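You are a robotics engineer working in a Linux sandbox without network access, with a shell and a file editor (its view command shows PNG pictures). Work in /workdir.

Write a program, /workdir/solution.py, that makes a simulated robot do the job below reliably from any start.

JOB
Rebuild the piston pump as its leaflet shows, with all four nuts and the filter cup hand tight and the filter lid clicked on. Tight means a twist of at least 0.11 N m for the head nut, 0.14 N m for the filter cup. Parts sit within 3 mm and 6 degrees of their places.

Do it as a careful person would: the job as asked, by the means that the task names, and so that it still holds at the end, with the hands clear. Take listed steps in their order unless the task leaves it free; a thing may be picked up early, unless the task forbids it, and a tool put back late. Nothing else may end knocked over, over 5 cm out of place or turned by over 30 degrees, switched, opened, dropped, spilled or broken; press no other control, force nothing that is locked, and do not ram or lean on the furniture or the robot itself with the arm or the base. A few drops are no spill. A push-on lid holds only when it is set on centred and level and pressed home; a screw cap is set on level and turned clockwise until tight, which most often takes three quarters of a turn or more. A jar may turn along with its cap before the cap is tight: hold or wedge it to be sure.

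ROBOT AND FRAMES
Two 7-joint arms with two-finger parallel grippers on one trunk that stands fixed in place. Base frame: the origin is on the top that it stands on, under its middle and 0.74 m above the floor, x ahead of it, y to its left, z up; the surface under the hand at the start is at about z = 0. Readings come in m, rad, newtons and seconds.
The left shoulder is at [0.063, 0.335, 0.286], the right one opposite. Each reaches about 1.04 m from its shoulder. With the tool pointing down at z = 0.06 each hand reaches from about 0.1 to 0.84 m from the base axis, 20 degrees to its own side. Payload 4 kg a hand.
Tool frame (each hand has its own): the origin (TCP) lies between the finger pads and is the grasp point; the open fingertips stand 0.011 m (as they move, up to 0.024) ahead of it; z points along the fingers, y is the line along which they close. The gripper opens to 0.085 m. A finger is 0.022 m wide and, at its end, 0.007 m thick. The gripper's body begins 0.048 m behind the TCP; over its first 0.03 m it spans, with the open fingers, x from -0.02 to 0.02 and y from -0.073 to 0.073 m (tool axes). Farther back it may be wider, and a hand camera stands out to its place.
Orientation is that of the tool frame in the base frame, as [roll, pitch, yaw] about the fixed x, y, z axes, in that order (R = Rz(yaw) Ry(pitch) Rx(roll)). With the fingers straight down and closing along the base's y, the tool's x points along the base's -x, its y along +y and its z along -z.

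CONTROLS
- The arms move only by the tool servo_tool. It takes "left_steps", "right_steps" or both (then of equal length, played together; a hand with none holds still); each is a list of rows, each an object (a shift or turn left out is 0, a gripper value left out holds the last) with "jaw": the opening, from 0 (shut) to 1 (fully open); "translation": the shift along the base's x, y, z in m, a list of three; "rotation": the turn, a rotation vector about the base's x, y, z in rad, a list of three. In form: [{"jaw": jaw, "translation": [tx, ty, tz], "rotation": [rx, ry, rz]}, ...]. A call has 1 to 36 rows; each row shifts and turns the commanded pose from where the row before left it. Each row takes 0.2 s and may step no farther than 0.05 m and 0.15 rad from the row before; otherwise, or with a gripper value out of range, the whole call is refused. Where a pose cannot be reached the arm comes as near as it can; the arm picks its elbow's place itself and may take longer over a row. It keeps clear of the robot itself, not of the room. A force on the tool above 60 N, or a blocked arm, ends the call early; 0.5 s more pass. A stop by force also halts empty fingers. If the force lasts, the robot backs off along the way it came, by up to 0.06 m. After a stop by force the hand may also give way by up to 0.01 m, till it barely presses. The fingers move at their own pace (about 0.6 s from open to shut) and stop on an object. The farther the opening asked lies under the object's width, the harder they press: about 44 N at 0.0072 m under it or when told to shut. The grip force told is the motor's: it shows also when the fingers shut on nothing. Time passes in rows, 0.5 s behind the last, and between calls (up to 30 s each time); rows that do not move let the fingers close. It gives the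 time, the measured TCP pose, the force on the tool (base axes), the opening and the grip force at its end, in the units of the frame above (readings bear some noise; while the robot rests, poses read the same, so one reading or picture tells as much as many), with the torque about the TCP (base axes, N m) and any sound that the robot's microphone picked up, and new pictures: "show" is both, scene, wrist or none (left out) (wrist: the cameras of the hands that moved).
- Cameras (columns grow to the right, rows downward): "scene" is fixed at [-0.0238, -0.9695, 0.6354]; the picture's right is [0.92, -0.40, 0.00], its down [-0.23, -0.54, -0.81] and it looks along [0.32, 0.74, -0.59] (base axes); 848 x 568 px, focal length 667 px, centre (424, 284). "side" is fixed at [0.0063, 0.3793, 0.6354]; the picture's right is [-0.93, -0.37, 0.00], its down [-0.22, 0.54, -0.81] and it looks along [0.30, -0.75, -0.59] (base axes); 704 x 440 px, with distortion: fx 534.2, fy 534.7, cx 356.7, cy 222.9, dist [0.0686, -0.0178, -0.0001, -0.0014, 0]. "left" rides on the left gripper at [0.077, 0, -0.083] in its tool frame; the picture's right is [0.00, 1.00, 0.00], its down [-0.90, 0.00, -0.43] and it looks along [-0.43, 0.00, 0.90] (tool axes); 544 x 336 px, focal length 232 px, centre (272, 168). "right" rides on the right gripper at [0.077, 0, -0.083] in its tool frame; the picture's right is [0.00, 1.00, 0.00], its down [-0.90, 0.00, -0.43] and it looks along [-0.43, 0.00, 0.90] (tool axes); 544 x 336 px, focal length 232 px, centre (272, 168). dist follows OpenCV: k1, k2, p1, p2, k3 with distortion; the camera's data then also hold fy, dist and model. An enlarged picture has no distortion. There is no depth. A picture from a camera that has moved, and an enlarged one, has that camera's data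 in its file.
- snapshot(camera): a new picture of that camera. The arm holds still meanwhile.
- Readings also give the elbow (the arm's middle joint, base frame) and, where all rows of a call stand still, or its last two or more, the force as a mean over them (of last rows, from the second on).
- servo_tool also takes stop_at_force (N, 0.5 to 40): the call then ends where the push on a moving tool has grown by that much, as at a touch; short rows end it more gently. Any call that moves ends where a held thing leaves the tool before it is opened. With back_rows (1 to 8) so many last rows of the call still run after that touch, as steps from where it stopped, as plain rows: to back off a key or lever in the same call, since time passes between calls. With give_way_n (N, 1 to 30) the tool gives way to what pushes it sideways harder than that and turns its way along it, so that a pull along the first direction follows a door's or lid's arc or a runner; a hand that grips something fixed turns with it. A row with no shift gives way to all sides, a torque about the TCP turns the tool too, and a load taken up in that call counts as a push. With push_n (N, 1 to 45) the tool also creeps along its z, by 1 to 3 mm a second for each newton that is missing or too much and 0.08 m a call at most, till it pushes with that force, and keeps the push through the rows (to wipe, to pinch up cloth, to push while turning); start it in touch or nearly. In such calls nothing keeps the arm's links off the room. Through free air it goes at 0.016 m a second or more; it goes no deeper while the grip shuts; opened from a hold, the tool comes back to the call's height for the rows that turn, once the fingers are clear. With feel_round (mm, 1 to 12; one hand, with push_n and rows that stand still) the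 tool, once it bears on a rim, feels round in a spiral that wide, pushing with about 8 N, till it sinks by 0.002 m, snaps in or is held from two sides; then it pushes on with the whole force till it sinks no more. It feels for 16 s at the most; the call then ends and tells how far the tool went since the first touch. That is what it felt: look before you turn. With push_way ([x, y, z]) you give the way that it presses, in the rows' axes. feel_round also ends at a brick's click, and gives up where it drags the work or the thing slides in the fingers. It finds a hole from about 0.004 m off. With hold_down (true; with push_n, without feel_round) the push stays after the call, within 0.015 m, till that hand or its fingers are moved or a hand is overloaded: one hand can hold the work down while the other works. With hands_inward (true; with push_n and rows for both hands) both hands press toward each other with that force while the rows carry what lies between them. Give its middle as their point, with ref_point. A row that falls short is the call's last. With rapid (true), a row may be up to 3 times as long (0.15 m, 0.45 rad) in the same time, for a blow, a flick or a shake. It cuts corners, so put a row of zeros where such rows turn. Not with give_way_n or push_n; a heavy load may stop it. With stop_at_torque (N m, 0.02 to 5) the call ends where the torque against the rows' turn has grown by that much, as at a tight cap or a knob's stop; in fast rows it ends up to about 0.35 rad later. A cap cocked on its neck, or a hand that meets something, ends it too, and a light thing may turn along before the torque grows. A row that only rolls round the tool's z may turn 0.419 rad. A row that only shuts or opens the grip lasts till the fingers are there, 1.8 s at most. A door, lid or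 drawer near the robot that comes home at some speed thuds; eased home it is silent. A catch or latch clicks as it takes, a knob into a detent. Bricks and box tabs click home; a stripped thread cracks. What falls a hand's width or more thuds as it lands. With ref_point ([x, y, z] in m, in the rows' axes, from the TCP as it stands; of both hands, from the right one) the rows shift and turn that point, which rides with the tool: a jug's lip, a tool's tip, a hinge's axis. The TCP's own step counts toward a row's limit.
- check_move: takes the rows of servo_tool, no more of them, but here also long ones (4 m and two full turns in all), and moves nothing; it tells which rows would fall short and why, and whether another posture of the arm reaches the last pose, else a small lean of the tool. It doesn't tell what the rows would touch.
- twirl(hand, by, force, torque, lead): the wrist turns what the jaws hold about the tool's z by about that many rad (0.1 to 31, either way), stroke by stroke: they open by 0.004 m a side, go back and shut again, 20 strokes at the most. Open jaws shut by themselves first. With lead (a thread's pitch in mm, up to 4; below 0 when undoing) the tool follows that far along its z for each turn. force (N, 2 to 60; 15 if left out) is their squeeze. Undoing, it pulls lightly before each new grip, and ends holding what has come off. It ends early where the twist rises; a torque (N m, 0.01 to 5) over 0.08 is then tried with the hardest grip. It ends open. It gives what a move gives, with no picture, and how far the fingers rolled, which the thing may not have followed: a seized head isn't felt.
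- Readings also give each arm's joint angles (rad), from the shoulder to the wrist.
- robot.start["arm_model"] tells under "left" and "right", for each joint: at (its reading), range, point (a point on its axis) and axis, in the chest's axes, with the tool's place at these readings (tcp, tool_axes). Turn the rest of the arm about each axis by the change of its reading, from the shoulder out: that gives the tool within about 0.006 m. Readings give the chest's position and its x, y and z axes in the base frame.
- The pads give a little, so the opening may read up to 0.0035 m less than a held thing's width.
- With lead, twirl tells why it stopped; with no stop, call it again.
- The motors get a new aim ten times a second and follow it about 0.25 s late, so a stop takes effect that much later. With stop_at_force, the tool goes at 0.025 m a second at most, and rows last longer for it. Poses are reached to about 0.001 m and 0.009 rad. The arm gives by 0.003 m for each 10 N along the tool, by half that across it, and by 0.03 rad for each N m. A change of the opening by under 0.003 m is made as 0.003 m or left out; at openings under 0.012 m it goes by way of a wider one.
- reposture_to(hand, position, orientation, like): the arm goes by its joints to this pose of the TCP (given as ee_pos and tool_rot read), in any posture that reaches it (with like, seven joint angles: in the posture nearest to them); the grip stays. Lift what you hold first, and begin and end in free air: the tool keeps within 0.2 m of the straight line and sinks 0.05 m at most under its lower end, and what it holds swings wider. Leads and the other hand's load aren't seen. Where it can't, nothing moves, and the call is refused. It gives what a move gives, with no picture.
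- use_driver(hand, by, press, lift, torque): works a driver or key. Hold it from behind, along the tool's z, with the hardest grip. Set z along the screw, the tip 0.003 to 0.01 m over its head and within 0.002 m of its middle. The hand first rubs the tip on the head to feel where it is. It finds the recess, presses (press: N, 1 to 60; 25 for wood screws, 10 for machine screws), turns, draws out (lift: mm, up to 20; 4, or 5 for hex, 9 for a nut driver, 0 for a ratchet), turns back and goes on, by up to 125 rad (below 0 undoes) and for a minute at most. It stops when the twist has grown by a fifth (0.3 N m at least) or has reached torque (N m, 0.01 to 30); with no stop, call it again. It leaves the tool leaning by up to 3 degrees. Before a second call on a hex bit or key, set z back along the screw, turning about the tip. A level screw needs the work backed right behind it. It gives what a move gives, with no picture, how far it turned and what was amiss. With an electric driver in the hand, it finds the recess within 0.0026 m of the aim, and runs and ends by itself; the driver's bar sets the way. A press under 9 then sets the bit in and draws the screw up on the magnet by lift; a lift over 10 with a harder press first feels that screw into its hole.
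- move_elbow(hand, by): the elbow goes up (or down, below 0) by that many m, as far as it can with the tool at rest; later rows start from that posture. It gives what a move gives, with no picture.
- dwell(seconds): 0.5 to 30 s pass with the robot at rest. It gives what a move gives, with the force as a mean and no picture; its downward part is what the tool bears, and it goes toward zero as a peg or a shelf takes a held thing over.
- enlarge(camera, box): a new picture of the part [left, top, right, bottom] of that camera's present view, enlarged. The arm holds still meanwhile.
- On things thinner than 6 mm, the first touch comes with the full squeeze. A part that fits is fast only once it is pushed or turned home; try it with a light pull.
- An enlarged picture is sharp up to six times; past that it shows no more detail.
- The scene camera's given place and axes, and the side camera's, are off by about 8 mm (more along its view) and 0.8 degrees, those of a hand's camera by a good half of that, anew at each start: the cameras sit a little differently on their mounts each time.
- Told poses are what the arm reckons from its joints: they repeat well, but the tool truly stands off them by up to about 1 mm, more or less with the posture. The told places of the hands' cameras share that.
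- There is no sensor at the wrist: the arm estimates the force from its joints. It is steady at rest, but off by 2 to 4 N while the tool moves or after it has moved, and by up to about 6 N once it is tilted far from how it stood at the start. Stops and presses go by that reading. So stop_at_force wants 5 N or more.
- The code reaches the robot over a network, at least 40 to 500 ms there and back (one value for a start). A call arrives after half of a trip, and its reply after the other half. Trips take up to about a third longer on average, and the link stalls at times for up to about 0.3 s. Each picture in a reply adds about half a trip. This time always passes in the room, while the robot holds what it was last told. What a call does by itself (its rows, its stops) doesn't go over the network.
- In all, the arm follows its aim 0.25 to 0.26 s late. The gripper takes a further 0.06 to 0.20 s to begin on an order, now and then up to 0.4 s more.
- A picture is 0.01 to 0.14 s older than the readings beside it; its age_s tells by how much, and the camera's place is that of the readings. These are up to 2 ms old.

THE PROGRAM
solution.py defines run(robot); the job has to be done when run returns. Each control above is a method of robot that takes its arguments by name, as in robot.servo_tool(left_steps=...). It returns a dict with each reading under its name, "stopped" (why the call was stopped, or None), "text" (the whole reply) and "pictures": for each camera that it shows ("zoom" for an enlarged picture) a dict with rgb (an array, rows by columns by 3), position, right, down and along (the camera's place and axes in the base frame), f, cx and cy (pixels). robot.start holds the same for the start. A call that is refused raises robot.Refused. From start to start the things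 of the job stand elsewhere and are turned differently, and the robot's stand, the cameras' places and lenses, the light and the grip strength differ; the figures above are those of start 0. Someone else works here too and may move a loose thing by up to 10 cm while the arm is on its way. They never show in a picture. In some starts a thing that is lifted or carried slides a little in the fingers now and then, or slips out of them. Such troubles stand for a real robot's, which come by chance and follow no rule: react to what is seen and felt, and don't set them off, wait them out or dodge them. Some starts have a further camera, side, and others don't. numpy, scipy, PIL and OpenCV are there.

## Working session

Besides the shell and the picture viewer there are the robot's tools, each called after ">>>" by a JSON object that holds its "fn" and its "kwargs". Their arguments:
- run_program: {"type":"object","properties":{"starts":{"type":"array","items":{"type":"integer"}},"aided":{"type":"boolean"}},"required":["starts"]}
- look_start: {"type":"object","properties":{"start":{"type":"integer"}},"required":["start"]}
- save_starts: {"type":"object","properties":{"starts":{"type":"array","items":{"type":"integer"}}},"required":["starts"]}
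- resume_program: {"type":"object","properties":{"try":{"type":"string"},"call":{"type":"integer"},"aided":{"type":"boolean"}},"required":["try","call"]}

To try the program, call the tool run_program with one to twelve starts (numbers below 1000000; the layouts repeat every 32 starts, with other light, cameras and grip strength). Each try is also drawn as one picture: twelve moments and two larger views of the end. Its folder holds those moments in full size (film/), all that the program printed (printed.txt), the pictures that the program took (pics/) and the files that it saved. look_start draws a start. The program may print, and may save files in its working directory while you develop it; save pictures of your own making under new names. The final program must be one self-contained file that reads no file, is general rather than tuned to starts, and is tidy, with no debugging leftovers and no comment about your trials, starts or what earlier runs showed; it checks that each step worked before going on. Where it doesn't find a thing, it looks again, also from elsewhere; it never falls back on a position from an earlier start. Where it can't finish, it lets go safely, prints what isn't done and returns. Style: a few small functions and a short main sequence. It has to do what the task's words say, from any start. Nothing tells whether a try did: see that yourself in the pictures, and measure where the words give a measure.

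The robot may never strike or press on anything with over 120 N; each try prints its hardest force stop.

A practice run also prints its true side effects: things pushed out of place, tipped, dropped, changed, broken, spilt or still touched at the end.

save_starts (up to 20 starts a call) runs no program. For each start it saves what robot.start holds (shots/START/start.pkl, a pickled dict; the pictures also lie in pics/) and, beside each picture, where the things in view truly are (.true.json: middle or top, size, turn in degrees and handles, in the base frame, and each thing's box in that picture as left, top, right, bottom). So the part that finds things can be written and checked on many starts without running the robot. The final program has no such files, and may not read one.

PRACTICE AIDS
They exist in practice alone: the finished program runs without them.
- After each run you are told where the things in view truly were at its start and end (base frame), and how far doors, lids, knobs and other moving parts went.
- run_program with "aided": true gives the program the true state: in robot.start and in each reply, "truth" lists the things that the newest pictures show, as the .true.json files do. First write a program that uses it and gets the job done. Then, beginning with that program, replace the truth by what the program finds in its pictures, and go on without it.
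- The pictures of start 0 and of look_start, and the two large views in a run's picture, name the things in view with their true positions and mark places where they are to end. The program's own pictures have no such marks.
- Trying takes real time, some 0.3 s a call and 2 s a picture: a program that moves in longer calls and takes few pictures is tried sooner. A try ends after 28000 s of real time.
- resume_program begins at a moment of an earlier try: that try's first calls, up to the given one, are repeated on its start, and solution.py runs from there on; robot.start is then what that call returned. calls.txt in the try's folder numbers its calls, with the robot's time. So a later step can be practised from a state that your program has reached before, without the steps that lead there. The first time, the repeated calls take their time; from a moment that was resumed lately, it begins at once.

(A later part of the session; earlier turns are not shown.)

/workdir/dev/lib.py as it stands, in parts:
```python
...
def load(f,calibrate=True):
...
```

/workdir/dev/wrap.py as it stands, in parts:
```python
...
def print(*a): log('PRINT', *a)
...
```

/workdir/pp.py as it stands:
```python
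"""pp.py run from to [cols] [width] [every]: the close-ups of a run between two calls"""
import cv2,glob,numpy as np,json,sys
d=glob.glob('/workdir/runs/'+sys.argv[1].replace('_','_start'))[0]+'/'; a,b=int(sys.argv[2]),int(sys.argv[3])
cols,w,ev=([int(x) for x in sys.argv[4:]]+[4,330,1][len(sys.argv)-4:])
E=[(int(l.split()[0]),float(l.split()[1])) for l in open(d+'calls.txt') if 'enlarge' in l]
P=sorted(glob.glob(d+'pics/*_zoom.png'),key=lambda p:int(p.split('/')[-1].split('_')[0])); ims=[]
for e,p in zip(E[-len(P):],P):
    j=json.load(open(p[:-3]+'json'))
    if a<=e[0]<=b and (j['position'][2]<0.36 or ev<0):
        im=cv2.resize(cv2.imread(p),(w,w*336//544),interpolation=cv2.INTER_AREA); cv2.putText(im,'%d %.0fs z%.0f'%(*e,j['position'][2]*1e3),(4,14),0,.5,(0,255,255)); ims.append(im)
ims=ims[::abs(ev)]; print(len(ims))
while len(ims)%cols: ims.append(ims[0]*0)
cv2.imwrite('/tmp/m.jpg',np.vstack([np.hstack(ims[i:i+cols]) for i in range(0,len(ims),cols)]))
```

View /tmp/m.jpg

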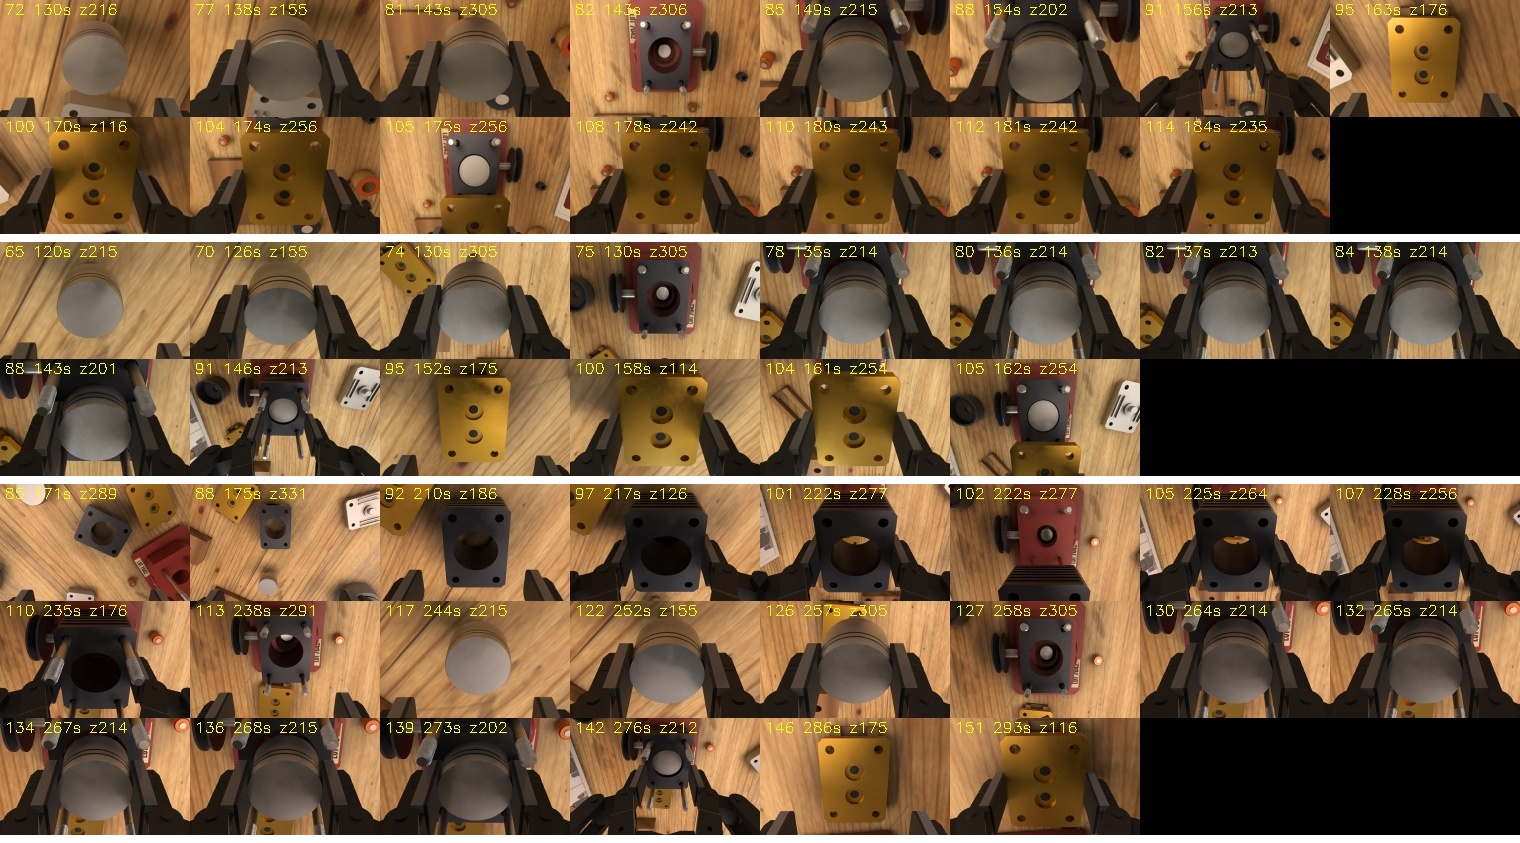

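>>> {"fn": "run_program", "kwargs": {"starts": [1044,1045,1046,1047,1048,1049,1050,1051,1052,1053,1054,1055]}}

```text
start 1044: the program ran to its end; ended at 1096 s after 578 calls; force stops 0; side effects: none; picture: runs/062_start1044/film.png
truly, at the start (base frame, m): finned cylinder middle [0.185, -0.444, 0.022], turned 148.0 degrees; piston middle [0.477, -0.105, 0.033], turned 139.0 degrees; valve plate middle [0.353, -0.235, 0.016], turned -94.0 degrees; disc valve middle [0.441, -0.338, 0.008], turned 163.0 degrees; disc valve middle [0.457, -0.372, 0.008], turned -121.0 degrees; cylinder head middle [0.255, -0.193, 0.018], turned 114.0 degrees; pleated filter middle [0.085, -0.601, 0.013], turned 66.0 degrees; head nut middle [0.26, -0.633, 0.019], turned 139.0 degrees; head nut middle [0.356, -0.552, 0.008], turned 112.0 degrees; head nut middle [0.145, -0.66, 0.008], turned 146.0 degrees; head nut middle [0.135, -0.54, 0.008], turned -162.0 degrees; filter cup middle [0.454, -0.551, 0.015], turned -168.0 degrees; filter lid middle [0.458, -0.696, 0.009], turned -93.0 degrees; pump crankcase middle [0.338, -0.405, 0.067], turned -90.0 degrees; pump leaflet middle [0.614, -0.387, 0.133], turned -90.0 degrees; pressure plate middle [0.405, 0.038, 0.024], turned -104.0 degrees
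truly, at the end (base frame, m): finned cylinder middle [0.33, -0.406, 0.072], turned 90.0 degrees; piston middle [0.331, -0.406, 0.057], turned 95.0 degrees; valve plate middle [0.33, -0.405, 0.098], turned -90.0 degrees; disc valve middle [0.33, -0.417, 0.106], turned 161.0 degrees; disc valve middle [0.33, -0.394, 0.106], turned 173.0 degrees; cylinder head middle [0.33, -0.405, 0.119], turned 89.0 degrees; pleated filter middle [0.33, -0.406, 0.152], turned 129.0 degrees; head nut middle [0.311, -0.435, 0.13], turned 90.0 degrees; head nut middle [0.349, -0.375, 0.13], turned 30.0 degrees; head nut middle [0.311, -0.375, 0.13], turned 97.0 degrees; head nut middle [0.349, -0.435, 0.13], turned 157.0 degrees; filter cup middle [0.33, -0.405, 0.143], turned 155.0 degrees; filter lid middle [0.33, -0.405, 0.162], turned -61.0 degrees; pump crankcase middle [0.338, -0.405, 0.067], turned -90.0 degrees; short plate rest middle [0.353, -0.235, 0.006], turned -94.0 degrees; pump leaflet middle [0.614, -0.387, 0.133], turned -90.0 degrees
truly, parts that move: light switch rocker turns from -7 (shut) to 7 (open) degrees: 7 at the start, 7 to 7 on the way, 7 at the end

start 1045: the program ran to its end; ended at 1626 s after 824 calls; force stops 0; side effects: pump lid on the floor; picture: runs/062_start1045/film.png
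truly, at the start (base frame, m): finned cylinder middle [0.191, 0.008, 0.022], turned -86.0 degrees; piston middle [0.49, 0.181, 0.033], turned -1.0 degrees; valve plate middle [0.431, 0.041, 0.016], turned -119.0 degrees; disc valve middle [0.404, -0.434, 0.008], turned 158.0 degrees; disc valve middle [0.46, -0.212, 0.008], turned 49.0 degrees; cylinder head middle [0.27, 0.096, 0.018], turned 96.0 degrees; pleated filter middle [0.215, -0.109, 0.013], turned 79.0 degrees; head nut middle [0.453, -0.426, 0.008], turned 60.0 degrees; head nut middle [0.326, -0.24, 0.008], turned -90.0 degrees; head nut middle [0.486, -0.437, 0.008], turned -91.0 degrees; head nut middle [0.486, -0.145, 0.008], turned -64.0 degrees; filter cup middle [0.386, -0.261, 0.015], turned -97.0 degrees; filter lid middle [0.015, -0.222, 0.009], turned -18.0 degrees; pump leaflet middle [0.614, -0.105, 0.133], turned -90.0 degrees; pump crankcase middle [0.338, -0.105, 0.067], turned -90.0 degrees; short plate rest middle [0.431, 0.041, 0.006], turned -119.0 degrees
truly, at the end (base frame, m): finned cylinder middle [0.331, -0.105, 0.072], turned -90.0 degrees; piston middle [0.331, -0.105, 0.057], turned -11.0 degrees; valve plate middle [0.331, -0.105, 0.098], turned -90.0 degrees; disc valve middle [0.332, -0.117, 0.106], turned -140.0 degrees; disc valve middle [0.332, -0.093, 0.106], turned 73.0 degrees; cylinder head middle [0.331, -0.105, 0.119], turned 90.0 degrees; pleated filter middle [0.33, -0.105, 0.152], turned 107.0 degrees; head nut middle [0.311, -0.135, 0.13], turned 144.0 degrees; head nut middle [0.311, -0.075, 0.13], turned -29.0 degrees; head nut middle [0.349, -0.075, 0.13], turned -34.0 degrees; head nut middle [0.349, -0.135, 0.13], turned -148.0 degrees; filter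 cup middle [0.331, -0.105, 0.143], turned -17.0 degrees; filter lid middle [-1.051, 0.021, -0.731], turned 57.0 degrees; clutch drum middle [0.33, 0.65, 0.026], turned -90.0 degrees; pegged nut block middle [0.255, -0.295, 0.009], turned -90.0 degrees; clutch hub middle [0.265, 0.49, 0.025], turned -80.0 degrees
Trouble: the filter lid left the fingers.
Trouble: the filter lid is not where it was seen.
Trouble: no filter lid was found.
Trouble: no filter lid was found.
Trouble: the filter lid is not where it was seen.
Trouble: no filter lid was found.
Trouble: no filter lid was found.
Stopped: the filter lid could not be fitted. Not done: filter lid.

start 1046: the program ran to its end; ended at 1154 s after 593 calls; force stops 0; side effects: none; picture: runs/062_start1046/film.png
truly, at the start (base frame, m): finned cylinder middle [0.276, 0.076, 0.022], turned 70.0 degrees; piston middle [0.463, -0.04, 0.033], turned -4.0 degrees; valve plate middle [0.388, 0.026, 0.016], turned -91.0 degrees; disc valve middle [0.485, -0.389, 0.008], turned -23.0 degrees; disc valve middle [0.197, -0.065, 0.008], turned 141.0 degrees; cylinder head middle [0.129, 0.015, 0.018], turned 53.0 degrees; pleated filter middle [0.45, -0.292, 0.013], turned 5.0 degrees; head nut middle [0.158, -0.192, 0.008], turned -73.0 degrees; head nut middle [0.448, -0.1, 0.008], turned 59.0 degrees; head nut middle [0.2, -0.193, 0.008], turned 17.0 degrees; head nut middle [0.236, -0.188, 0.008], turned -116.0 degrees; filter cup middle [0.441, -0.221, 0.015], turned 62.0 degrees; filter lid middle [0.344, -0.406, 0.009], turned -177.0 degrees; pump leaflet middle [0.604, -0.092, 0.133], turned -88.0 degrees; pump crankcase middle [0.338, -0.105, 0.067], turned -90.0 degrees; short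 plate rest middle [0.388, 0.026, 0.006], turned -91.0 degrees
truly, at the end (base frame, m): finned cylinder middle [0.33, -0.105, 0.072], turned 90.0 degrees; piston middle [0.33, -0.105, 0.057], turned -6.0 degrees; valve plate middle [0.33, -0.105, 0.098], turned -90.0 degrees; disc valve middle [0.331, -0.116, 0.106], turned 36.0 degrees; disc valve middle [0.33, -0.093, 0.106], turned 117.0 degrees; cylinder head middle [0.33, -0.105, 0.119], turned 90.0 degrees; pleated filter middle [0.331, -0.105, 0.152], turned 124.0 degrees; head nut middle [0.311, -0.075, 0.13], turned -43.0 degrees; head nut middle [0.349, -0.135, 0.13], turned 77.0 degrees; head nut middle [0.349, -0.075, 0.13], turned 71.0 degrees; head nut middle [0.311, -0.135, 0.13], turned -169.0 degrees; filter cup middle [0.33, -0.105, 0.143], turned 24.0 degrees; filter lid middle [0.33, -0.105, 0.162], turned -123.0 degrees; pump crankcase middle [0.338, -0.105, 0.067], turned -90.0 degrees; short plate rest middle [0.388, 0.026, 0.006], turned -91.0 degrees; pump leaflet middle [0.604, -0.092, 0.133], turned -88.0 degrees

start 1047: the program ran to its end; ended at 1117 s after 557 calls; force stops 0; side effects: none; picture: runs/062_start1047/film.png
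truly, at the start (base frame, m): finned cylinder middle [0.191, 0.022, 0.022], turned -71.0 degrees; piston middle [0.378, 0.134, 0.033], turned -64.0 degrees; valve plate middle [0.364, -0.067, 0.016], turned -107.0 degrees; disc valve middle [0.234, -0.491, 0.008], turned 117.0 degrees; disc valve middle [0.264, -0.445, 0.019], turned 92.0 degrees; cylinder head middle [0.109, -0.189, 0.018], turned -135.0 degrees; pleated filter middle [0.396, -0.344, 0.013], turned 95.0 degrees; head nut middle [0.332, -0.383, 0.008], turned -42.0 degrees; head nut middle [0.465, -0.523, 0.008], turned 91.0 degrees; head nut middle [0.267, -0.088, 0.008], turned 64.0 degrees; head nut middle [0.166, -0.414, 0.008], turned 155.0 degrees; filter cup middle [0.096, -0.514, 0.015], turned -85.0 degrees; filter lid middle [0.215, -0.243, 0.009], turned 140.0 degrees; pegged nut block middle [0.248, -0.394, 0.009], turned -90.0 degrees; pump leaflet middle [0.614, -0.205, 0.133], turned -90.0 degrees; light switch rocker middle [0.736, -0.4, 0.453], turned to 7.0 degrees (shut -7.0, open 7.0)
truly, at the end (base frame, m): finned cylinder middle [0.331, -0.205, 0.072], turned -90.0 degrees; piston middle [0.33, -0.205, 0.057], turned -96.0 degrees; valve plate middle [0.331, -0.205, 0.098], turned -90.0 degrees; disc valve middle [0.331, -0.193, 0.106], turned 117.0 degrees; disc valve middle [0.331, -0.216, 0.106], turned 176.0 degrees; cylinder head middle [0.331, -0.205, 0.119], turned -90.0 degrees; pleated filter middle [0.33, -0.205, 0.152], turned 48.0 degrees; head nut middle [0.311, -0.235, 0.13], turned 28.0 degrees; head nut middle [0.349, -0.175, 0.13], turned 151.0 degrees; head nut middle [0.349, -0.235, 0.13], turned 35.0 degrees; head nut middle [0.311, -0.175, 0.13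], turned -82.0 degrees; filter cup middle [0.331, -0.205, 0.143], turned 98.0 degrees; filter lid middle [0.331, -0.205, 0.162], turned 150.0 degrees; pump crankcase middle [0.338, -0.205, 0.067], turned -90.0 degrees; short plate rest middle [0.364, -0.067, 0.006], turned -106.0 degrees; pump leaflet middle [0.614, -0.205, 0.133], turned -90.0 degrees
truly, parts that move: light switch rocker turns from -7 (shut) to 7 (open) degrees: 7 at the start, 7 to 7 on the way, 7 at the end

start 1048: the program ran to its end; ended at 1266 s after 575 calls; force stops 0; side effects: none; picture: runs/062_start1048/film.png
truly, at the start (base frame, m): finned cylinder middle [0.124, -0.152, 0.022], turned 63.0 degrees; piston middle [0.532, 0.233, 0.033], turned 14.0 degrees; valve plate middle [0.307, 0.041, 0.016], turned -96.0 degrees; disc valve middle [0.276, -0.201, 0.008], turned 172.0 degrees; disc valve middle [0.446, -0.291, 0.008], turned 56.0 degrees; cylinder head middle [0.228, 0.15, 0.018], turned 177.0 degrees; pleated filter middle [0.416, -0.229, 0.013], turned -4.0 degrees; head nut middle [0.241, -0.343, 0.019], turned -85.0 degrees; head nut middle [0.234, -0.146, 0.008], turned -130.0 degrees; head nut middle [0.152, -0.379, 0.008], turned -7.0 degrees; head nut middle [0.375, -0.338, 0.008], turned 153.0 degrees; filter cup middle [0.414, 0.031, 0.015], turned -74.0 degrees; filter lid middle [0.444, -0.385, 0.009], turned 79.0 degrees; pump leaflet middle [0.596, -0.094, 0.133], turned -90.0 degrees; pump crankcase middle [0.338, -0.105, 0.067], turned -90.0 degrees; light switch rocker middle [0.736, -0.3, 0.453], turned to 7.0 degrees (shut -7.0, open 7.0)
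truly, at the end (base frame, m): finned cylinder middle [0.331, -0.105, 0.072], turned 90.0 degrees; piston middle [0.331, -0.105, 0.057], turned 56.0 degrees; valve plate middle [0.331, -0.105, 0.098], turned -90.0 degrees; disc valve middle [0.331, -0.116, 0.106], turned 161.0 degrees; disc valve middle [0.331, -0.093, 0.106], turned 101.0 degrees; cylinder head middle [0.331, -0.104, 0.119], turned 90.0 degrees; pleated filter middle [0.331, -0.105, 0.152], turned -45.0 degrees; head nut middle [0.311, -0.075, 0.13], turned -15.0 degrees; head nut middle [0.349, -0.135, 0.13], turned -138.0 degrees; head nut middle [0.349, -0.075, 0.13], turned -20.0 degrees; head nut middle [0.311, -0.135, 0.13], turned -144.0 degrees; filter cup middle [0.331, -0.104, 0.143], turned -24.0 degrees; filter lid middle [0.331, -0.104, 0.162], turned 121.0 degrees; pump crankcase middle [0.338, -0.105, 0.067], turned -90.0 degrees; short plate rest middle [0.307, 0.041, 0.006], turned -96.0 degrees; pump leaflet middle [0.596, -0.094, 0.133], turned -90.0 degrees
truly, parts that move: light switch rocker turns from -7 (shut) to 7 (open) degrees: 7 at the start, 7 to 7 on the way, 7 at the end

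start 1049: the program ran to its end; ended at 1194 s after 575 calls; force stops 0; side effects: none; picture: runs/062_start1049/film.png
truly, at the start (base frame, m): finned cylinder middle [0.471, 0.232, 0.022], turned -10.0 degrees; piston middle [0.41, -0.077, 0.033], turned 76.0 degrees; valve plate middle [0.379, 0.084, 0.016], turned -79.0 degrees; disc valve middle [0.192, -0.056, 0.008], turned -28.0 degrees; disc valve middle [0.183, -0.168, 0.019], turned -90.0 degrees; cylinder head middle [0.237, 0.198, 0.018], turned -12.0 degrees; pleated filter middle [0.311, -0.19, 0.013], turned -26.0 degrees; head nut middle [0.422, -0.336, 0.008], turned -89.0 degrees; head nut middle [0.136, -0.039, 0.008], turned 132.0 degrees; head nut middle [0.132, 0.036, 0.008], turned 3.0 degrees; head nut middle [0.206, -0.122, 0.008], turned -180.0 degrees; filter cup middle [0.103, -0.136, 0.015], turned 143.0 degrees; filter lid middle [0.356, -0.357, 0.009], turned -123.0 degrees; light switch rocker middle [0.686, -0.25, 0.453], turned to 7.0 degrees (shut -7.0, open 7.0); pump leaflet middle [0.558, -0.052, 0.133], turned -93.0 degrees; short plate rest middle [0.379, 0.084, 0.006], turned -79.0 degrees
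truly, at the end (base frame, m): finned cylinder middle [0.28, -0.054, 0.072], turned 90.0 degrees; piston middle [0.28, -0.054, 0.057], turned 91.0 degrees; valve plate middle [0.28, -0.054, 0.098], turned -90.0 degrees; disc valve middle [0.281, -0.066, 0.106], turned -107.0 degrees; disc valve middle [0.28, -0.043, 0.106], turned -78.0 degrees; cylinder head middle [0.28, -0.054, 0.119], turned -90.0 degrees; pleated filter middle [0.281, -0.054, 0.152], turned 76.0 degrees; head nut middle [0.299, -0.025, 0.13], turned -40.0 degrees; head nut middle [0.261, -0.025, 0.13], turned 84.0 degrees; head nut middle [0.299, -0.085, 0.13], turned -35.0 degrees; head nut middle [0.261, -0.085, 0.13], turned 17.0 degrees; filter cup middle [0.28, -0.054, 0.143], turned 168.0 degrees; filter lid middle [0.28, -0.054, 0.162], turned -64.0 degrees; pump crankcase middle [0.288, -0.055, 0.067], turned -90.0 degrees; short plate rest middle [0.379, 0.084, 0.006], turned -79.0 degrees; pump leaflet middle [0.558, -0.052, 0.133], turned -93.0 degrees
truly, parts that move: light switch rocker turns from -7 (shut) to 7 (open) degrees: 7 at the start, 7 to 7 on the way, 7 at the end

start 1050: the program ran to its end; ended at 1250 s after 642 calls; force stops 0; side effects: none; picture: runs/062_start1050/film.png
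truly, at the start (base frame, m): finned cylinder middle [0.15, -0.207, 0.022], turned 43.0 degrees; piston middle [0.411, -0.286, 0.033], turned 119.0 degrees; valve plate middle [0.29, -0.231, 0.016], turned -54.0 degrees; disc valve middle [0.343, -0.526, 0.008], turned -66.0 degrees; disc valve middle [0.409, -0.633, 0.008], turned -159.0 degrees; cylinder head middle [0.112, -0.425, 0.018], turned 178.0 degrees; pleated filter middle [0.107, -0.632, 0.013], turned -127.0 degrees; head nut middle [0.456, -0.385, 0.008], turned 47.0 degrees; head nut middle [0.216, -0.365, 0.008], turned 45.0 degrees; head nut middle [0.365, -0.739, 0.008], turned 0.0 degrees; head nut middle [0.195, -0.439, 0.008], turned -96.0 degrees; filter cup middle [0.428, -0.573, 0.015], turned -176.0 degrees; filter lid middle [0.561, -0.693, 0.009], turned 2.0 degrees; pegged nut block middle [0.255, -0.595, 0.009], turned -90.0 degrees; pressure plate middle [0.405, 0.038, 0.024], turned -104.0 degrees; spring bolt middle [0.298, -0.002, 0.018], turned -90.0 degrees
truly, at the end (base frame, m): finned cylinder middle [0.331, -0.405, 0.072], turned -90.0 degrees; piston middle [0.331, -0.405, 0.057], turned 88.0 degrees; valve plate middle [0.331, -0.405, 0.098], turned -90.0 degrees; disc valve middle [0.331, -0.394, 0.106], turned -2.0 degrees; disc valve middle [0.332, -0.417, 0.106], turned -123.0 degrees; cylinder head middle [0.331, -0.405, 0.119], turned -90.0 degrees; pleated filter middle [0.33, -0.406, 0.152], turned -82.0 degrees; head nut middle [0.349, -0.375, 0.13], turned -26.0 degrees; head nut middle [0.311, -0.435, 0.13], turned 90.0 degrees; head nut middle [0.349, -0.435, 0.13], turned 37.0 degrees; head nut middle [0.311, -0.375, 0.13], turned -142.0 degrees; filter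 cup middle [0.331, -0.405, 0.143], turned 144.0 degrees; filter lid middle [0.331, -0.405, 0.162], turned 17.0 degrees; pump crankcase middle [0.338, -0.405, 0.067], turned -90.0 degrees; pump leaflet middle [0.608, -0.412, 0.133], turned -90.0 degrees; short plate rest middle [0.29, -0.231, 0.006], turned -54.0 degrees
Trouble: the cylinder head is not where it was seen.

start 1051: the program ran to its end; ended at 1239 s after 571 calls; force stops 0; side effects: none; picture: runs/062_start1051/film.png
truly, at the start (base frame, m): finned cylinder middle [0.142, 0.092, 0.022], turned 157.0 degrees; piston middle [0.192, 0.24, 0.033], turned 72.0 degrees; valve plate middle [0.373, 0.083, 0.016], turned -75.0 degrees; disc valve middle [0.136, 0.0, 0.008], turned 160.0 degrees; disc valve middle [0.141, -0.059, 0.008], turned -47.0 degrees; cylinder head middle [0.267, 0.092, 0.018], turned 125.0 degrees; pleated filter middle [0.405, -0.32, 0.013], turned -87.0 degrees; head nut middle [0.026, -0.189, 0.008], turned -49.0 degrees; head nut middle [0.182, -0.008, 0.008], turned -78.0 degrees; head nut middle [0.39, 0.008, 0.008], turned -143.0 degrees; head nut middle [0.243, -0.388, 0.008], turned -56.0 degrees; filter cup middle [0.399, -0.184, 0.015], turned 117.0 degrees; filter lid middle [0.48, -0.364, 0.009], turned 179.0 degrees; pump leaflet middle [0.561, -0.076, 0.133], turned -89.0 degrees; short plate rest middle [0.373, 0.083, 0.006], turned -75.0 degrees; piston block middle [0.345, 0.207, 0.016], turned -90.0 degrees
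truly, at the end (base frame, m): finned cylinder middle [0.28, -0.054, 0.072], turned 90.0 degrees; piston middle [0.28, -0.055, 0.057], turned 31.0 degrees; valve plate middle [0.281, -0.055, 0.098], turned -90.0 degrees; disc valve middle [0.281, -0.066, 0.106], turned 115.0 degrees; disc valve middle [0.281, -0.044, 0.106], turned -73.0 degrees; cylinder head middle [0.281, -0.055, 0.119], turned 90.0 degrees; pleated filter middle [0.28, -0.055, 0.152], turned 44.0 degrees; head nut middle [0.299, -0.085, 0.13], turned -175.0 degrees; head nut middle [0.299, -0.025, 0.13], turned -104.0 degrees; head nut middle [0.261, -0.025, 0.13], turned -158.0 degrees; head nut middle [0.261, -0.085, 0.13], turned 15.0 degrees; filter cup middle [0.281, -0.055, 0.143], turned -160.0 degrees; filter lid middle [0.281, -0.055, 0.162], turned -104.0 degrees; pump crankcase middle [0.288, -0.055, 0.067], turned -90.0 degrees; short plate rest middle [0.373, 0.083, 0.006], turned -75.0 degrees; pump leaflet middle [0.561, -0.076, 0.133], turned -89.0 degrees

start 1052: the program ran to its end; ended at 1078 s after 616 calls; force stops 0; side effects: none; picture: runs/062_start1052/film.png
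truly, at the start (base frame, m): finned cylinder middle [0.233, -0.308, 0.022], turned -21.0 degrees; piston middle [0.104, -0.45, 0.033], turned -169.0 degrees; valve plate middle [0.358, -0.31, 0.016], turned -99.0 degrees; disc valve middle [0.412, -0.514, 0.008], turned 44.0 degrees; disc valve middle [0.441, -0.44, 0.008], turned 148.0 degrees; cylinder head middle [0.214, -0.185, 0.018], turned 31.0 degrees; pleated filter middle [0.098, -0.723, 0.013], turned -71.0 degrees; head nut middle [0.112, -0.638, 0.008], turned 26.0 degrees; head nut middle [0.379, -0.587, 0.008], turned -39.0 degrees; head nut middle [0.348, -0.71, 0.008], turned -73.0 degrees; head nut middle [0.347, -0.563, 0.008], turned 9.0 degrees; filter cup middle [0.08, -0.558, 0.015], turned -174.0 degrees; filter lid middle [0.458, -0.733, 0.009], turned 88.0 degrees; pressure plate middle [0.355, -0.012, 0.024], turned -104.0 degrees; piston block middle [0.345, -0.193, 0.016], turned -90.0 degrees; long plate rest middle [0.355, 0.06, 0.006], turned -90.0 degrees
truly, at the end (base frame, m): finned cylinder middle [0.281, -0.455, 0.072], turned -90.0 degrees; piston middle [0.281, -0.455, 0.057], turned 170.0 degrees; valve plate middle [0.281, -0.455, 0.098], turned -90.0 degrees; disc valve middle [0.281, -0.444, 0.106], turned 47.0 degrees; disc valve middle [0.281, -0.466, 0.106], turned 43.0 degrees; cylinder head middle [0.281, -0.454, 0.119], turned -90.0 degrees; pleated filter middle [0.281, -0.456, 0.152], turned -14.0 degrees; head nut middle [0.261, -0.425, 0.13], turned -22.0 degrees; head nut middle [0.299, -0.425, 0.13], turned -148.0 degrees; head nut middle [0.299, -0.485, 0.13], turned -83.0 degrees; head nut middle [0.261, -0.485, 0.13], turned -90.0 degrees; filter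 cup middle [0.281, -0.454, 0.143], turned -170.0 degrees; filter lid middle [0.281, -0.454, 0.162], turned 101.0 degrees; pump crankcase middle [0.288, -0.455, 0.067], turned -90.0 degrees; short plate rest middle [0.358, -0.31, 0.006], turned -99.0 degrees; pump leaflet middle [0.564, -0.455, 0.133], turned -90.0 degrees
truly, parts that move: light switch rocker turns from -7 (shut) to 7 (open) degrees: 7 at the start, 7 to 7 on the way, 7 at the end

start 1053: the program ran to its end; ended at 1201 s after 613 calls; force stops 0; side effects: none; picture: runs/062_start1053/film.png
truly, at the start (base frame, m): finned cylinder middle [0.225, 0.175, 0.022], turned 87.0 degrees; piston middle [0.161, 0.032, 0.033], turned 94.0 degrees; valve plate middle [0.378, 0.098, 0.016], turned -95.0 degrees; disc valve middle [0.194, -0.306, 0.019], turned -178.0 degrees; disc valve middle [0.267, 0.103, 0.008], turned 46.0 degrees; cylinder head middle [0.108, -0.07, 0.018], turned -78.0 degrees; pleated filter middle [0.408, -0.049, 0.013], turned 125.0 degrees; head nut middle [0.231, -0.152, 0.008], turned 151.0 degrees; head nut middle [0.203, -0.274, 0.019], turned -73.0 degrees; head nut middle [0.193, -0.357, 0.008], turned 138.0 degrees; head nut middle [0.417, -0.157, 0.008], turned 125.0 degrees; filter cup middle [0.381, -0.238, 0.015], turned -68.0 degrees; filter lid middle [0.342, -0.339, 0.009], turned -148.0 degrees; pump leaflet middle [0.564, -0.055, 0.133], turned -90.0 degrees; pump crankcase middle [0.288, -0.055, 0.067], turned -90.0 degrees; short plate rest middle [0.378, 0.098, 0.006], turned -95.0 degrees
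truly, at the end (base frame, m): finned cylinder middle [0.28, -0.054, 0.072], turned 90.0 degrees; piston middle [0.281, -0.054, 0.057], turned 65.0 degrees; valve plate middle [0.28, -0.054, 0.098], turned -90.0 degrees; disc valve middle [0.281, -0.042, 0.106], turned -43.0 degrees; disc valve middle [0.28, -0.066, 0.106], turned 42.0 degrees; cylinder head middle [0.281, -0.054, 0.119], turned -90.0 degrees; pleated filter middle [0.28, -0.054, 0.152], turned -134.0 degrees; head nut middle [0.299, -0.025, 0.13], turned 110.0 degrees; head nut middle [0.261, -0.025, 0.13], turned -36.0 degrees; head nut middle [0.299, -0.085, 0.13], turned -156.0 degrees; head nut middle [0.261, -0.085, 0.13], turned 76.0 degrees; filter cup middle [0.281, -0.054, 0.143], turned 16.0 degrees; filter lid middle [0.281, -0.054, 0.162], turned -92.0 degrees; pump crankcase middle [0.288, -0.055, 0.067], turned -90.0 degrees; short plate rest middle [0.378, 0.098, 0.006], turned -94.0 degrees; pump leaflet middle [0.564, -0.055, 0.133], turned -90.0 degrees

start 1054: the program ran to its end; ended at 1407 s after 729 calls; force stops 0; side effects: none; picture: runs/062_start1054/film.png
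truly, at the start (base frame, m): finned cylinder middle [0.163, -0.15, 0.022], turned 71.0 degrees; piston middle [0.416, 0.1, 0.033], turned 86.0 degrees; valve plate middle [0.365, -0.045, 0.016], turned -78.0 degrees; disc valve middle [0.348, -0.38, 0.008], turned -19.0 degrees; disc valve middle [0.444, -0.043, 0.008], turned -84.0 degrees; cylinder head middle [0.21, 0.028, 0.018], turned 140.0 degrees; pleated filter middle [0.324, -0.321, 0.013], turned 101.0 degrees; head nut middle [0.287, -0.518, 0.008], turned -32.0 degrees; head nut middle [0.228, -0.295, 0.019], turned 96.0 degrees; head nut middle [0.433, -0.125, 0.008], turned -140.0 degrees; head nut middle [0.466, -0.192, 0.008], turned 124.0 degrees; filter cup middle [0.414, -0.418, 0.015], turned -129.0 degrees; filter lid middle [0.37, -0.5, 0.009], turned 87.0 degrees; pump leaflet middle [0.596, -0.233, 0.133], turned -88.0 degrees; piston block middle [0.43, 0.063, 0.016], turned -87.0 degrees; short plate rest middle [0.365, -0.045, 0.006], turned -78.0 degrees
truly, at the end (base frame, m): finned cylinder middle [0.331, -0.204, 0.072], turned 90.0 degrees; piston middle [0.331, -0.204, 0.057], turned 102.0 degrees; valve plate middle [0.331, -0.204, 0.098], turned -90.0 degrees; disc valve middle [0.33, -0.192, 0.106], turned 10.0 degrees; disc valve middle [0.33, -0.215, 0.106], turned -171.0 degrees; cylinder head middle [0.33, -0.204, 0.119], turned 90.0 degrees; pleated filter middle [0.33, -0.205, 0.152], turned 55.0 degrees; head nut middle [0.349, -0.235, 0.13], turned -32.0 degrees; head nut middle [0.311, -0.235, 0.13], turned 144.0 degrees; head nut middle [0.311, -0.175, 0.13], turned -150.0 degrees; head nut middle [0.349, -0.175, 0.13], turned -156.0 degrees; filter cup middle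 [0.33, -0.204, 0.143], turned -20.0 degrees; filter lid middle [0.33, -0.204, 0.162], turned 134.0 degrees; pump crankcase middle [0.338, -0.205, 0.067], turned -90.0 degrees; pump leaflet middle [0.596, -0.233, 0.133], turned -88.0 degrees; short plate rest middle [0.365, -0.045, 0.006], turned -78.0 degrees
Trouble: the piston left the fingers.
Trouble: the disc valve is not where it was seen.

start 1055: the program ran to its end; ended at 1390 s after 631 calls; force stops 0; side effects: none; picture: runs/062_start1055/film.png
truly, at the start (base frame, m): finned cylinder middle [0.409, -0.537, 0.022], turned 45.0 degrees; piston middle [0.213, -0.127, 0.033], turned 158.0 degrees; valve plate middle [0.41, -0.264, 0.016], turned -57.0 degrees; disc valve middle [0.445, -0.703, 0.008], turned -178.0 degrees; disc valve middle [0.144, -0.603, 0.008], turned -33.0 degrees; cylinder head middle [0.255, -0.269, 0.018], turned -152.0 degrees; pleated filter middle [0.391, -0.629, 0.013], turned 89.0 degrees; head nut middle [0.133, -0.51, 0.008], turned 23.0 degrees; head nut middle [0.482, -0.687, 0.008], turned 38.0 degrees; head nut middle [0.188, -0.361, 0.008], turned 41.0 degrees; head nut middle [0.155, -0.411, 0.008], turned -88.0 degrees; filter cup middle [0.217, -0.437, 0.015], turned -45.0 degrees; filter lid middle [0.389, -0.698, 0.009], turned -80.0 degrees; pressure plate middle [0.405, 0.038, 0.024], turned -104.0 degrees; pegged nut block middle [0.255, -0.595, 0.009], turned -90.0 degrees; piston block middle [0.395, -0.143, 0.016], turned -90.0 degrees
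truly, at the end (base frame, m): finned cylinder middle [0.331, -0.405, 0.072], turned 90.0 degrees; piston middle [0.331, -0.405, 0.057], turned 77.0 degrees; valve plate middle [0.331, -0.405, 0.098], turned -90.0 degrees; disc valve middle [0.331, -0.416, 0.106], turned -102.0 degrees; disc valve middle [0.331, -0.393, 0.106], turned 29.0 degrees; cylinder head middle [0.331, -0.405, 0.119], turned 90.0 degrees; pleated filter middle [0.331, -0.406, 0.152], turned 117.0 degrees; head nut middle [0.349, -0.435, 0.13], turned -13.0 degrees; head nut middle [0.311, -0.435, 0.13], turned -20.0 degrees; head nut middle [0.311, -0.375, 0.13], turned 46.0 degrees; head nut middle [0.349, -0.375, 0.13], turned -76.0 degrees; filter cup middle [0.331, -0.405, 0.143], turned -94.0 degrees; filter lid middle [0.331, -0.405, 0.162], turned -49.0 degrees; pump crankcase middle [0.338, -0.405, 0.067], turned -90.0 degrees; pump leaflet middle [0.597, -0.378, 0.133], turned -95.0 degrees; short plate rest middle [0.41, -0.264, 0.006], turned -57.0 degrees
truly, parts that move: light switch rocker turns from -7 (shut) to 7 (open) degrees: 7 at the start, 7 to 7 on the way, 7 at the end
Trouble: the cylinder head left the fingers.
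```

```bash
cd /workdir && awk '$1>=575 && $1<=650' runs/062_start1045/calls.txt | paste - - - - | head -30; python pp.py 062_1045 560 640 5 300; ls runs/062_start1045/film
```

```text
575 1064.0 s check_move	576 1067.8 s servo_tool	577 1067.9 s enlarge	578 1068.2 s check_move
579 1071.8 s servo_tool	580 1071.9 s enlarge	581 1072.2 s check_move	582 1080.0 s servo_tool
583 1080.1 s enlarge	584 1080.3 s check_move	585 1084.1 s servo_tool	586 1084.2 s enlarge
587 1084.5 s check_move	588 1088.3 s servo_tool	589 1088.4 s enlarge	590 1115.5 s check_move
591 1122.7 s servo_tool	592 1123.5 s servo_tool	593 1126.5 s reposture_to	594 1127.3 s servo_tool
595 1131.1 s servo_tool	596 1131.2 s enlarge	597 1135.8 s check_move	598 1142.8 s servo_tool
599 1147.2 s servo_tool	600 1147.3 s enlarge	601 1151.5 s servo_tool	602 1152.7 s servo_tool
603 1156.3 s servo_tool	604 1156.4 s enlarge	605 1158.0 s servo_tool	606 1158.1 s enlarge
607 1160.1 s servo_tool	608 1160.2 s enlarge	609 1162.2 s servo_tool	610 1162.3 s enlarge
611 1164.4 s servo_tool	612 1164.5 s enlarge	613 1166.0 s servo_tool	614 1166.1 s enlarge
615 1168.5 s servo_tool	616 1168.6 s enlarge	617 1170.9 s servo_tool	618 1171.0 s enlarge
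619 1172.9 s servo_tool	620 1173.0 s enlarge	621 1174.7 s servo_tool	622 1174.8 s enlarge
623 1176.5 s servo_tool	624 1176.6 s enlarge	625 1183.7 s check_move	626 1184.5 s servo_tool
627 1189.2 s reposture_to	628 1195.9 s servo_tool	629 1196.0 s enlarge	630 1196.2 s check_move
631 1200.3 s servo_tool	632 1200.6 s enlarge	633 1200.8 s check_move	634 1204.7 s servo_tool
635 1204.8 s enlarge	636 1205.0 s check_move	637 1212.9 s servo_tool	638 1213.0 s enlarge
639 1213.2 s check_move	640 1217.0 s servo_tool	641 1217.2 s enlarge	642 1217.4 s check_move
643 1221.2 s servo_tool	644 1221.4 s enlarge	645 1243.1 s servo_tool	646 1244.1 s servo_tool
647 1247.7 s servo_tool	648 1247.8 s enlarge	649 1249.7 s servo_tool	650 1249.8 s enlarge
12
00_0s.png
01_36s.png
02_111s.png
03_163s.png
04_234s.png
05_373s.png
06_524s.png
07_800s.png
08_941s.png
09_1115s.png
10_1425s.png
11_1626s.png
```

View /tmp/m.jpg

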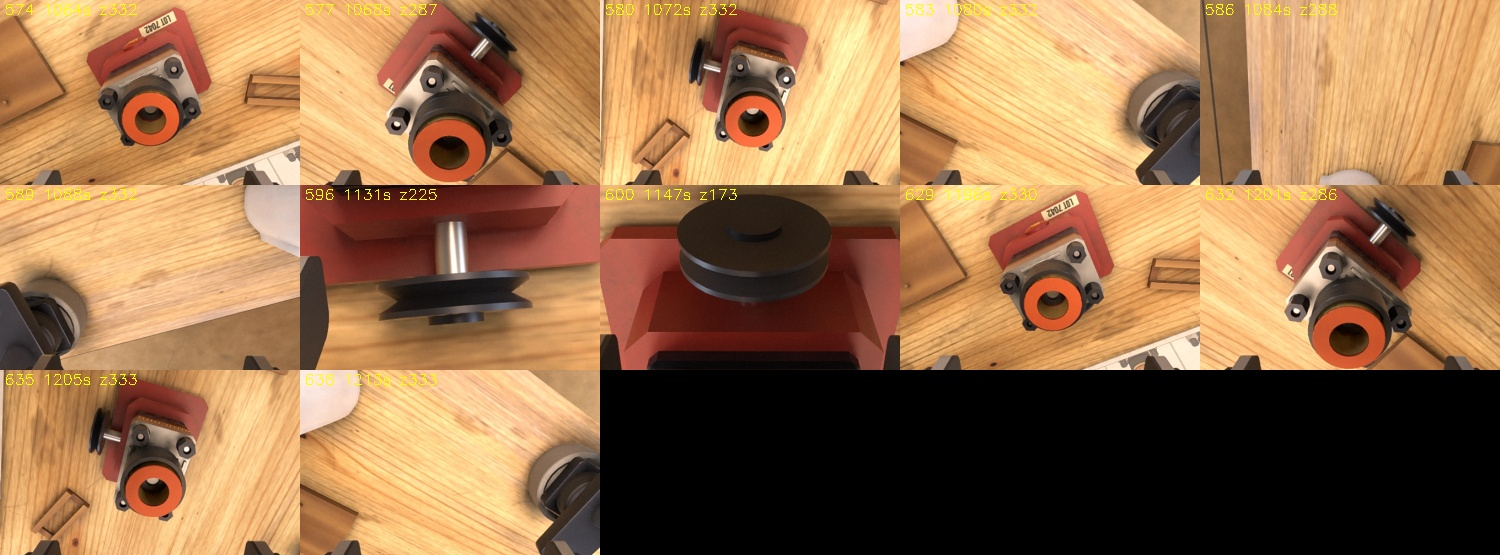

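View /workdir/runs/062_start1045/film.png

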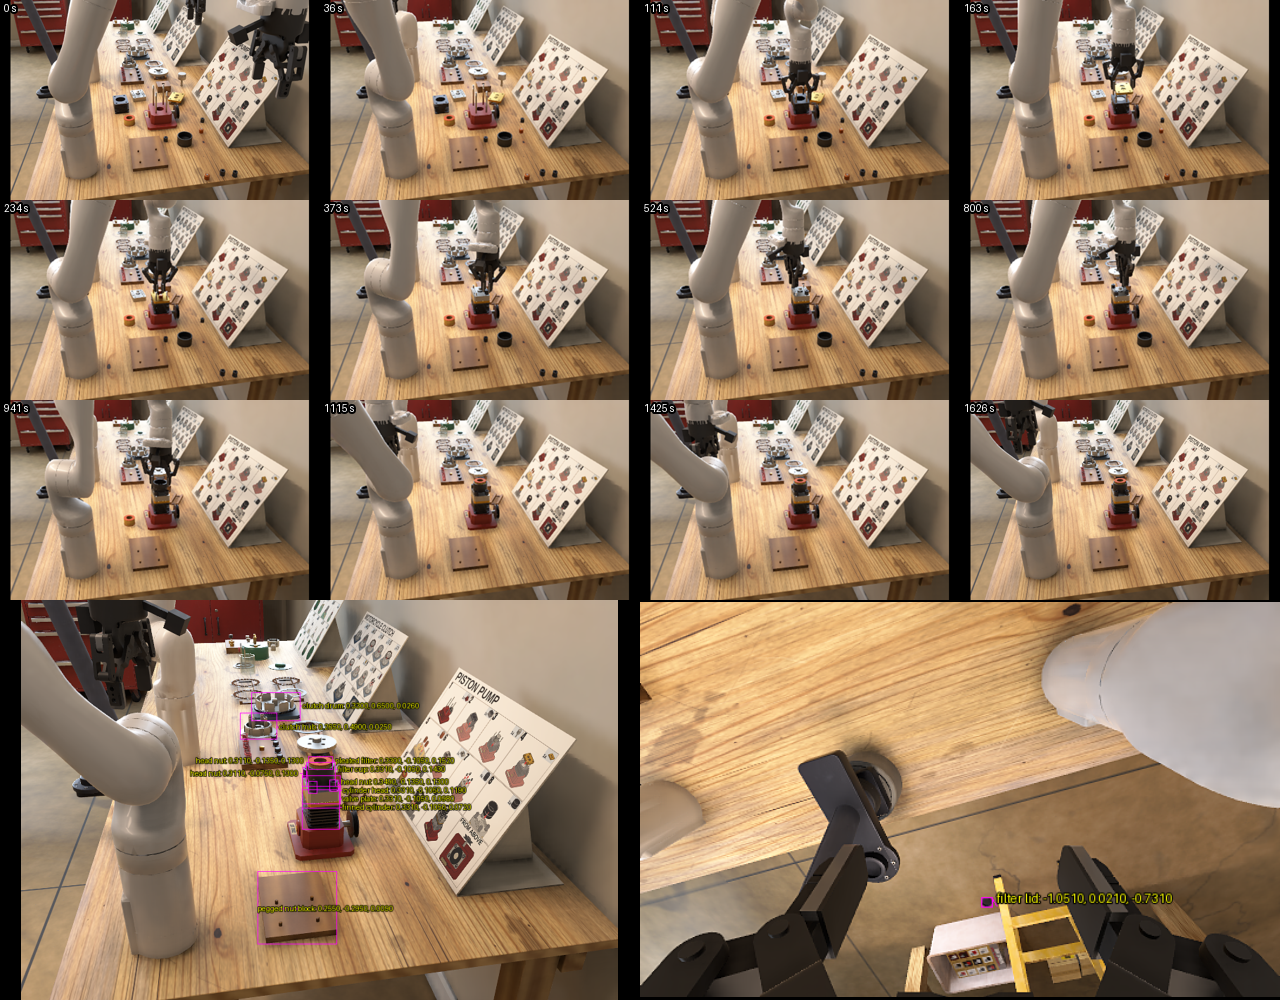

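```bash
cd /workdir && awk '$1>=525 && $1<=556' runs/062_start1045/calls.txt | paste - - - - ; python pp.py 062_1045 525 556 3 450 -1; python - <<'E'
import glob,json,numpy as np
d='/workdir/runs/062_start1045/'
E=[(int(l.split()[0]),float(l.split()[1])) for l in open(d+'calls.txt') if 'enlarge' in l]
P=sorted(glob.glob(d+'pics/*_zoom.png'),key=lambda p:int(p.split('/')[-1].split('_')[0]))
for e,p in zip(E[-len(P):],P):
    if 525<=e[0]<=556:
        j=json.load(open(p[:-3]+'json')); print(e,np.round(j['position'],3),np.round(j['right'],2),np.round(j['along'],2))
E
```

```text
525 986.9 s enlarge	526 988.1 s servo_tool	527 989.5 s servo_tool	528 989.6 s enlarge
529 990.9 s servo_tool	530 992.1 s servo_tool	531 992.2 s enlarge	532 993.0 s check_move
533 998.4 s servo_tool	534 1003.6 s servo_tool	535 1003.7 s enlarge	536 1004.3 s check_move
537 1006.2 s servo_tool	538 1008.0 s servo_tool	539 1009.5 s servo_tool	540 1009.5 s enlarge
541 1010.8 s servo_tool	542 1011.0 s check_move	543 1013.3 s servo_tool	544 1014.7 s servo_tool
545 1016.1 s servo_tool	546 1020.6 s servo_tool	547 1020.7 s enlarge	548 1022.7 s servo_tool
549 1022.8 s enlarge	550 1024.7 s servo_tool	551 1024.8 s enlarge	552 1026.8 s servo_tool
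553 1026.9 s enlarge	554 1029.1 s servo_tool	555 1029.3 s enlarge	556 1030.7 s servo_tool
10
(525, 986.9) [ 0.331 -0.028  0.274] [1. 0. 0.] [ 0.   -0.44 -0.9 ]
(528, 989.6) [ 0.331 -0.028  0.262] [1. 0. 0.] [ 0.   -0.44 -0.9 ]
(531, 992.2) [ 0.331 -0.028  0.315] [ 1.   -0.    0.01] [ 0.   -0.44 -0.9 ]
(535, 1003.7) [ 0.008 -0.238  0.195] [-0.87  0.49 -0.  ] [-0.05 -0.08 -1.  ]
(540, 1009.5) [ 0.008 -0.237  0.136] [-0.87  0.5  -0.  ] [-0.05 -0.09 -1.  ]
(547, 1020.7) [0.086 0.015 0.453] [ 1.   -0.07  0.  ] [-0.03 -0.42 -0.91]
(549, 1022.8) [ 0.316 -0.052  0.452] [ 0.74 -0.67 -0.  ] [-0.29 -0.32 -0.9 ]
(551, 1024.8) [0.319 0.132 0.472] [ 0.87 -0.49  0.01] [-0.06 -0.13 -0.99]
(553, 1026.9) [ 0.493 -0.048  0.478] [ 0.55 -0.84 -0.01] [ 0.02  0.02 -1.  ]
(555, 1029.3) [ 0.567 -0.274  0.473] [ 0.11 -0.99  0.01] [-0.11 -0.02 -0.99]
```

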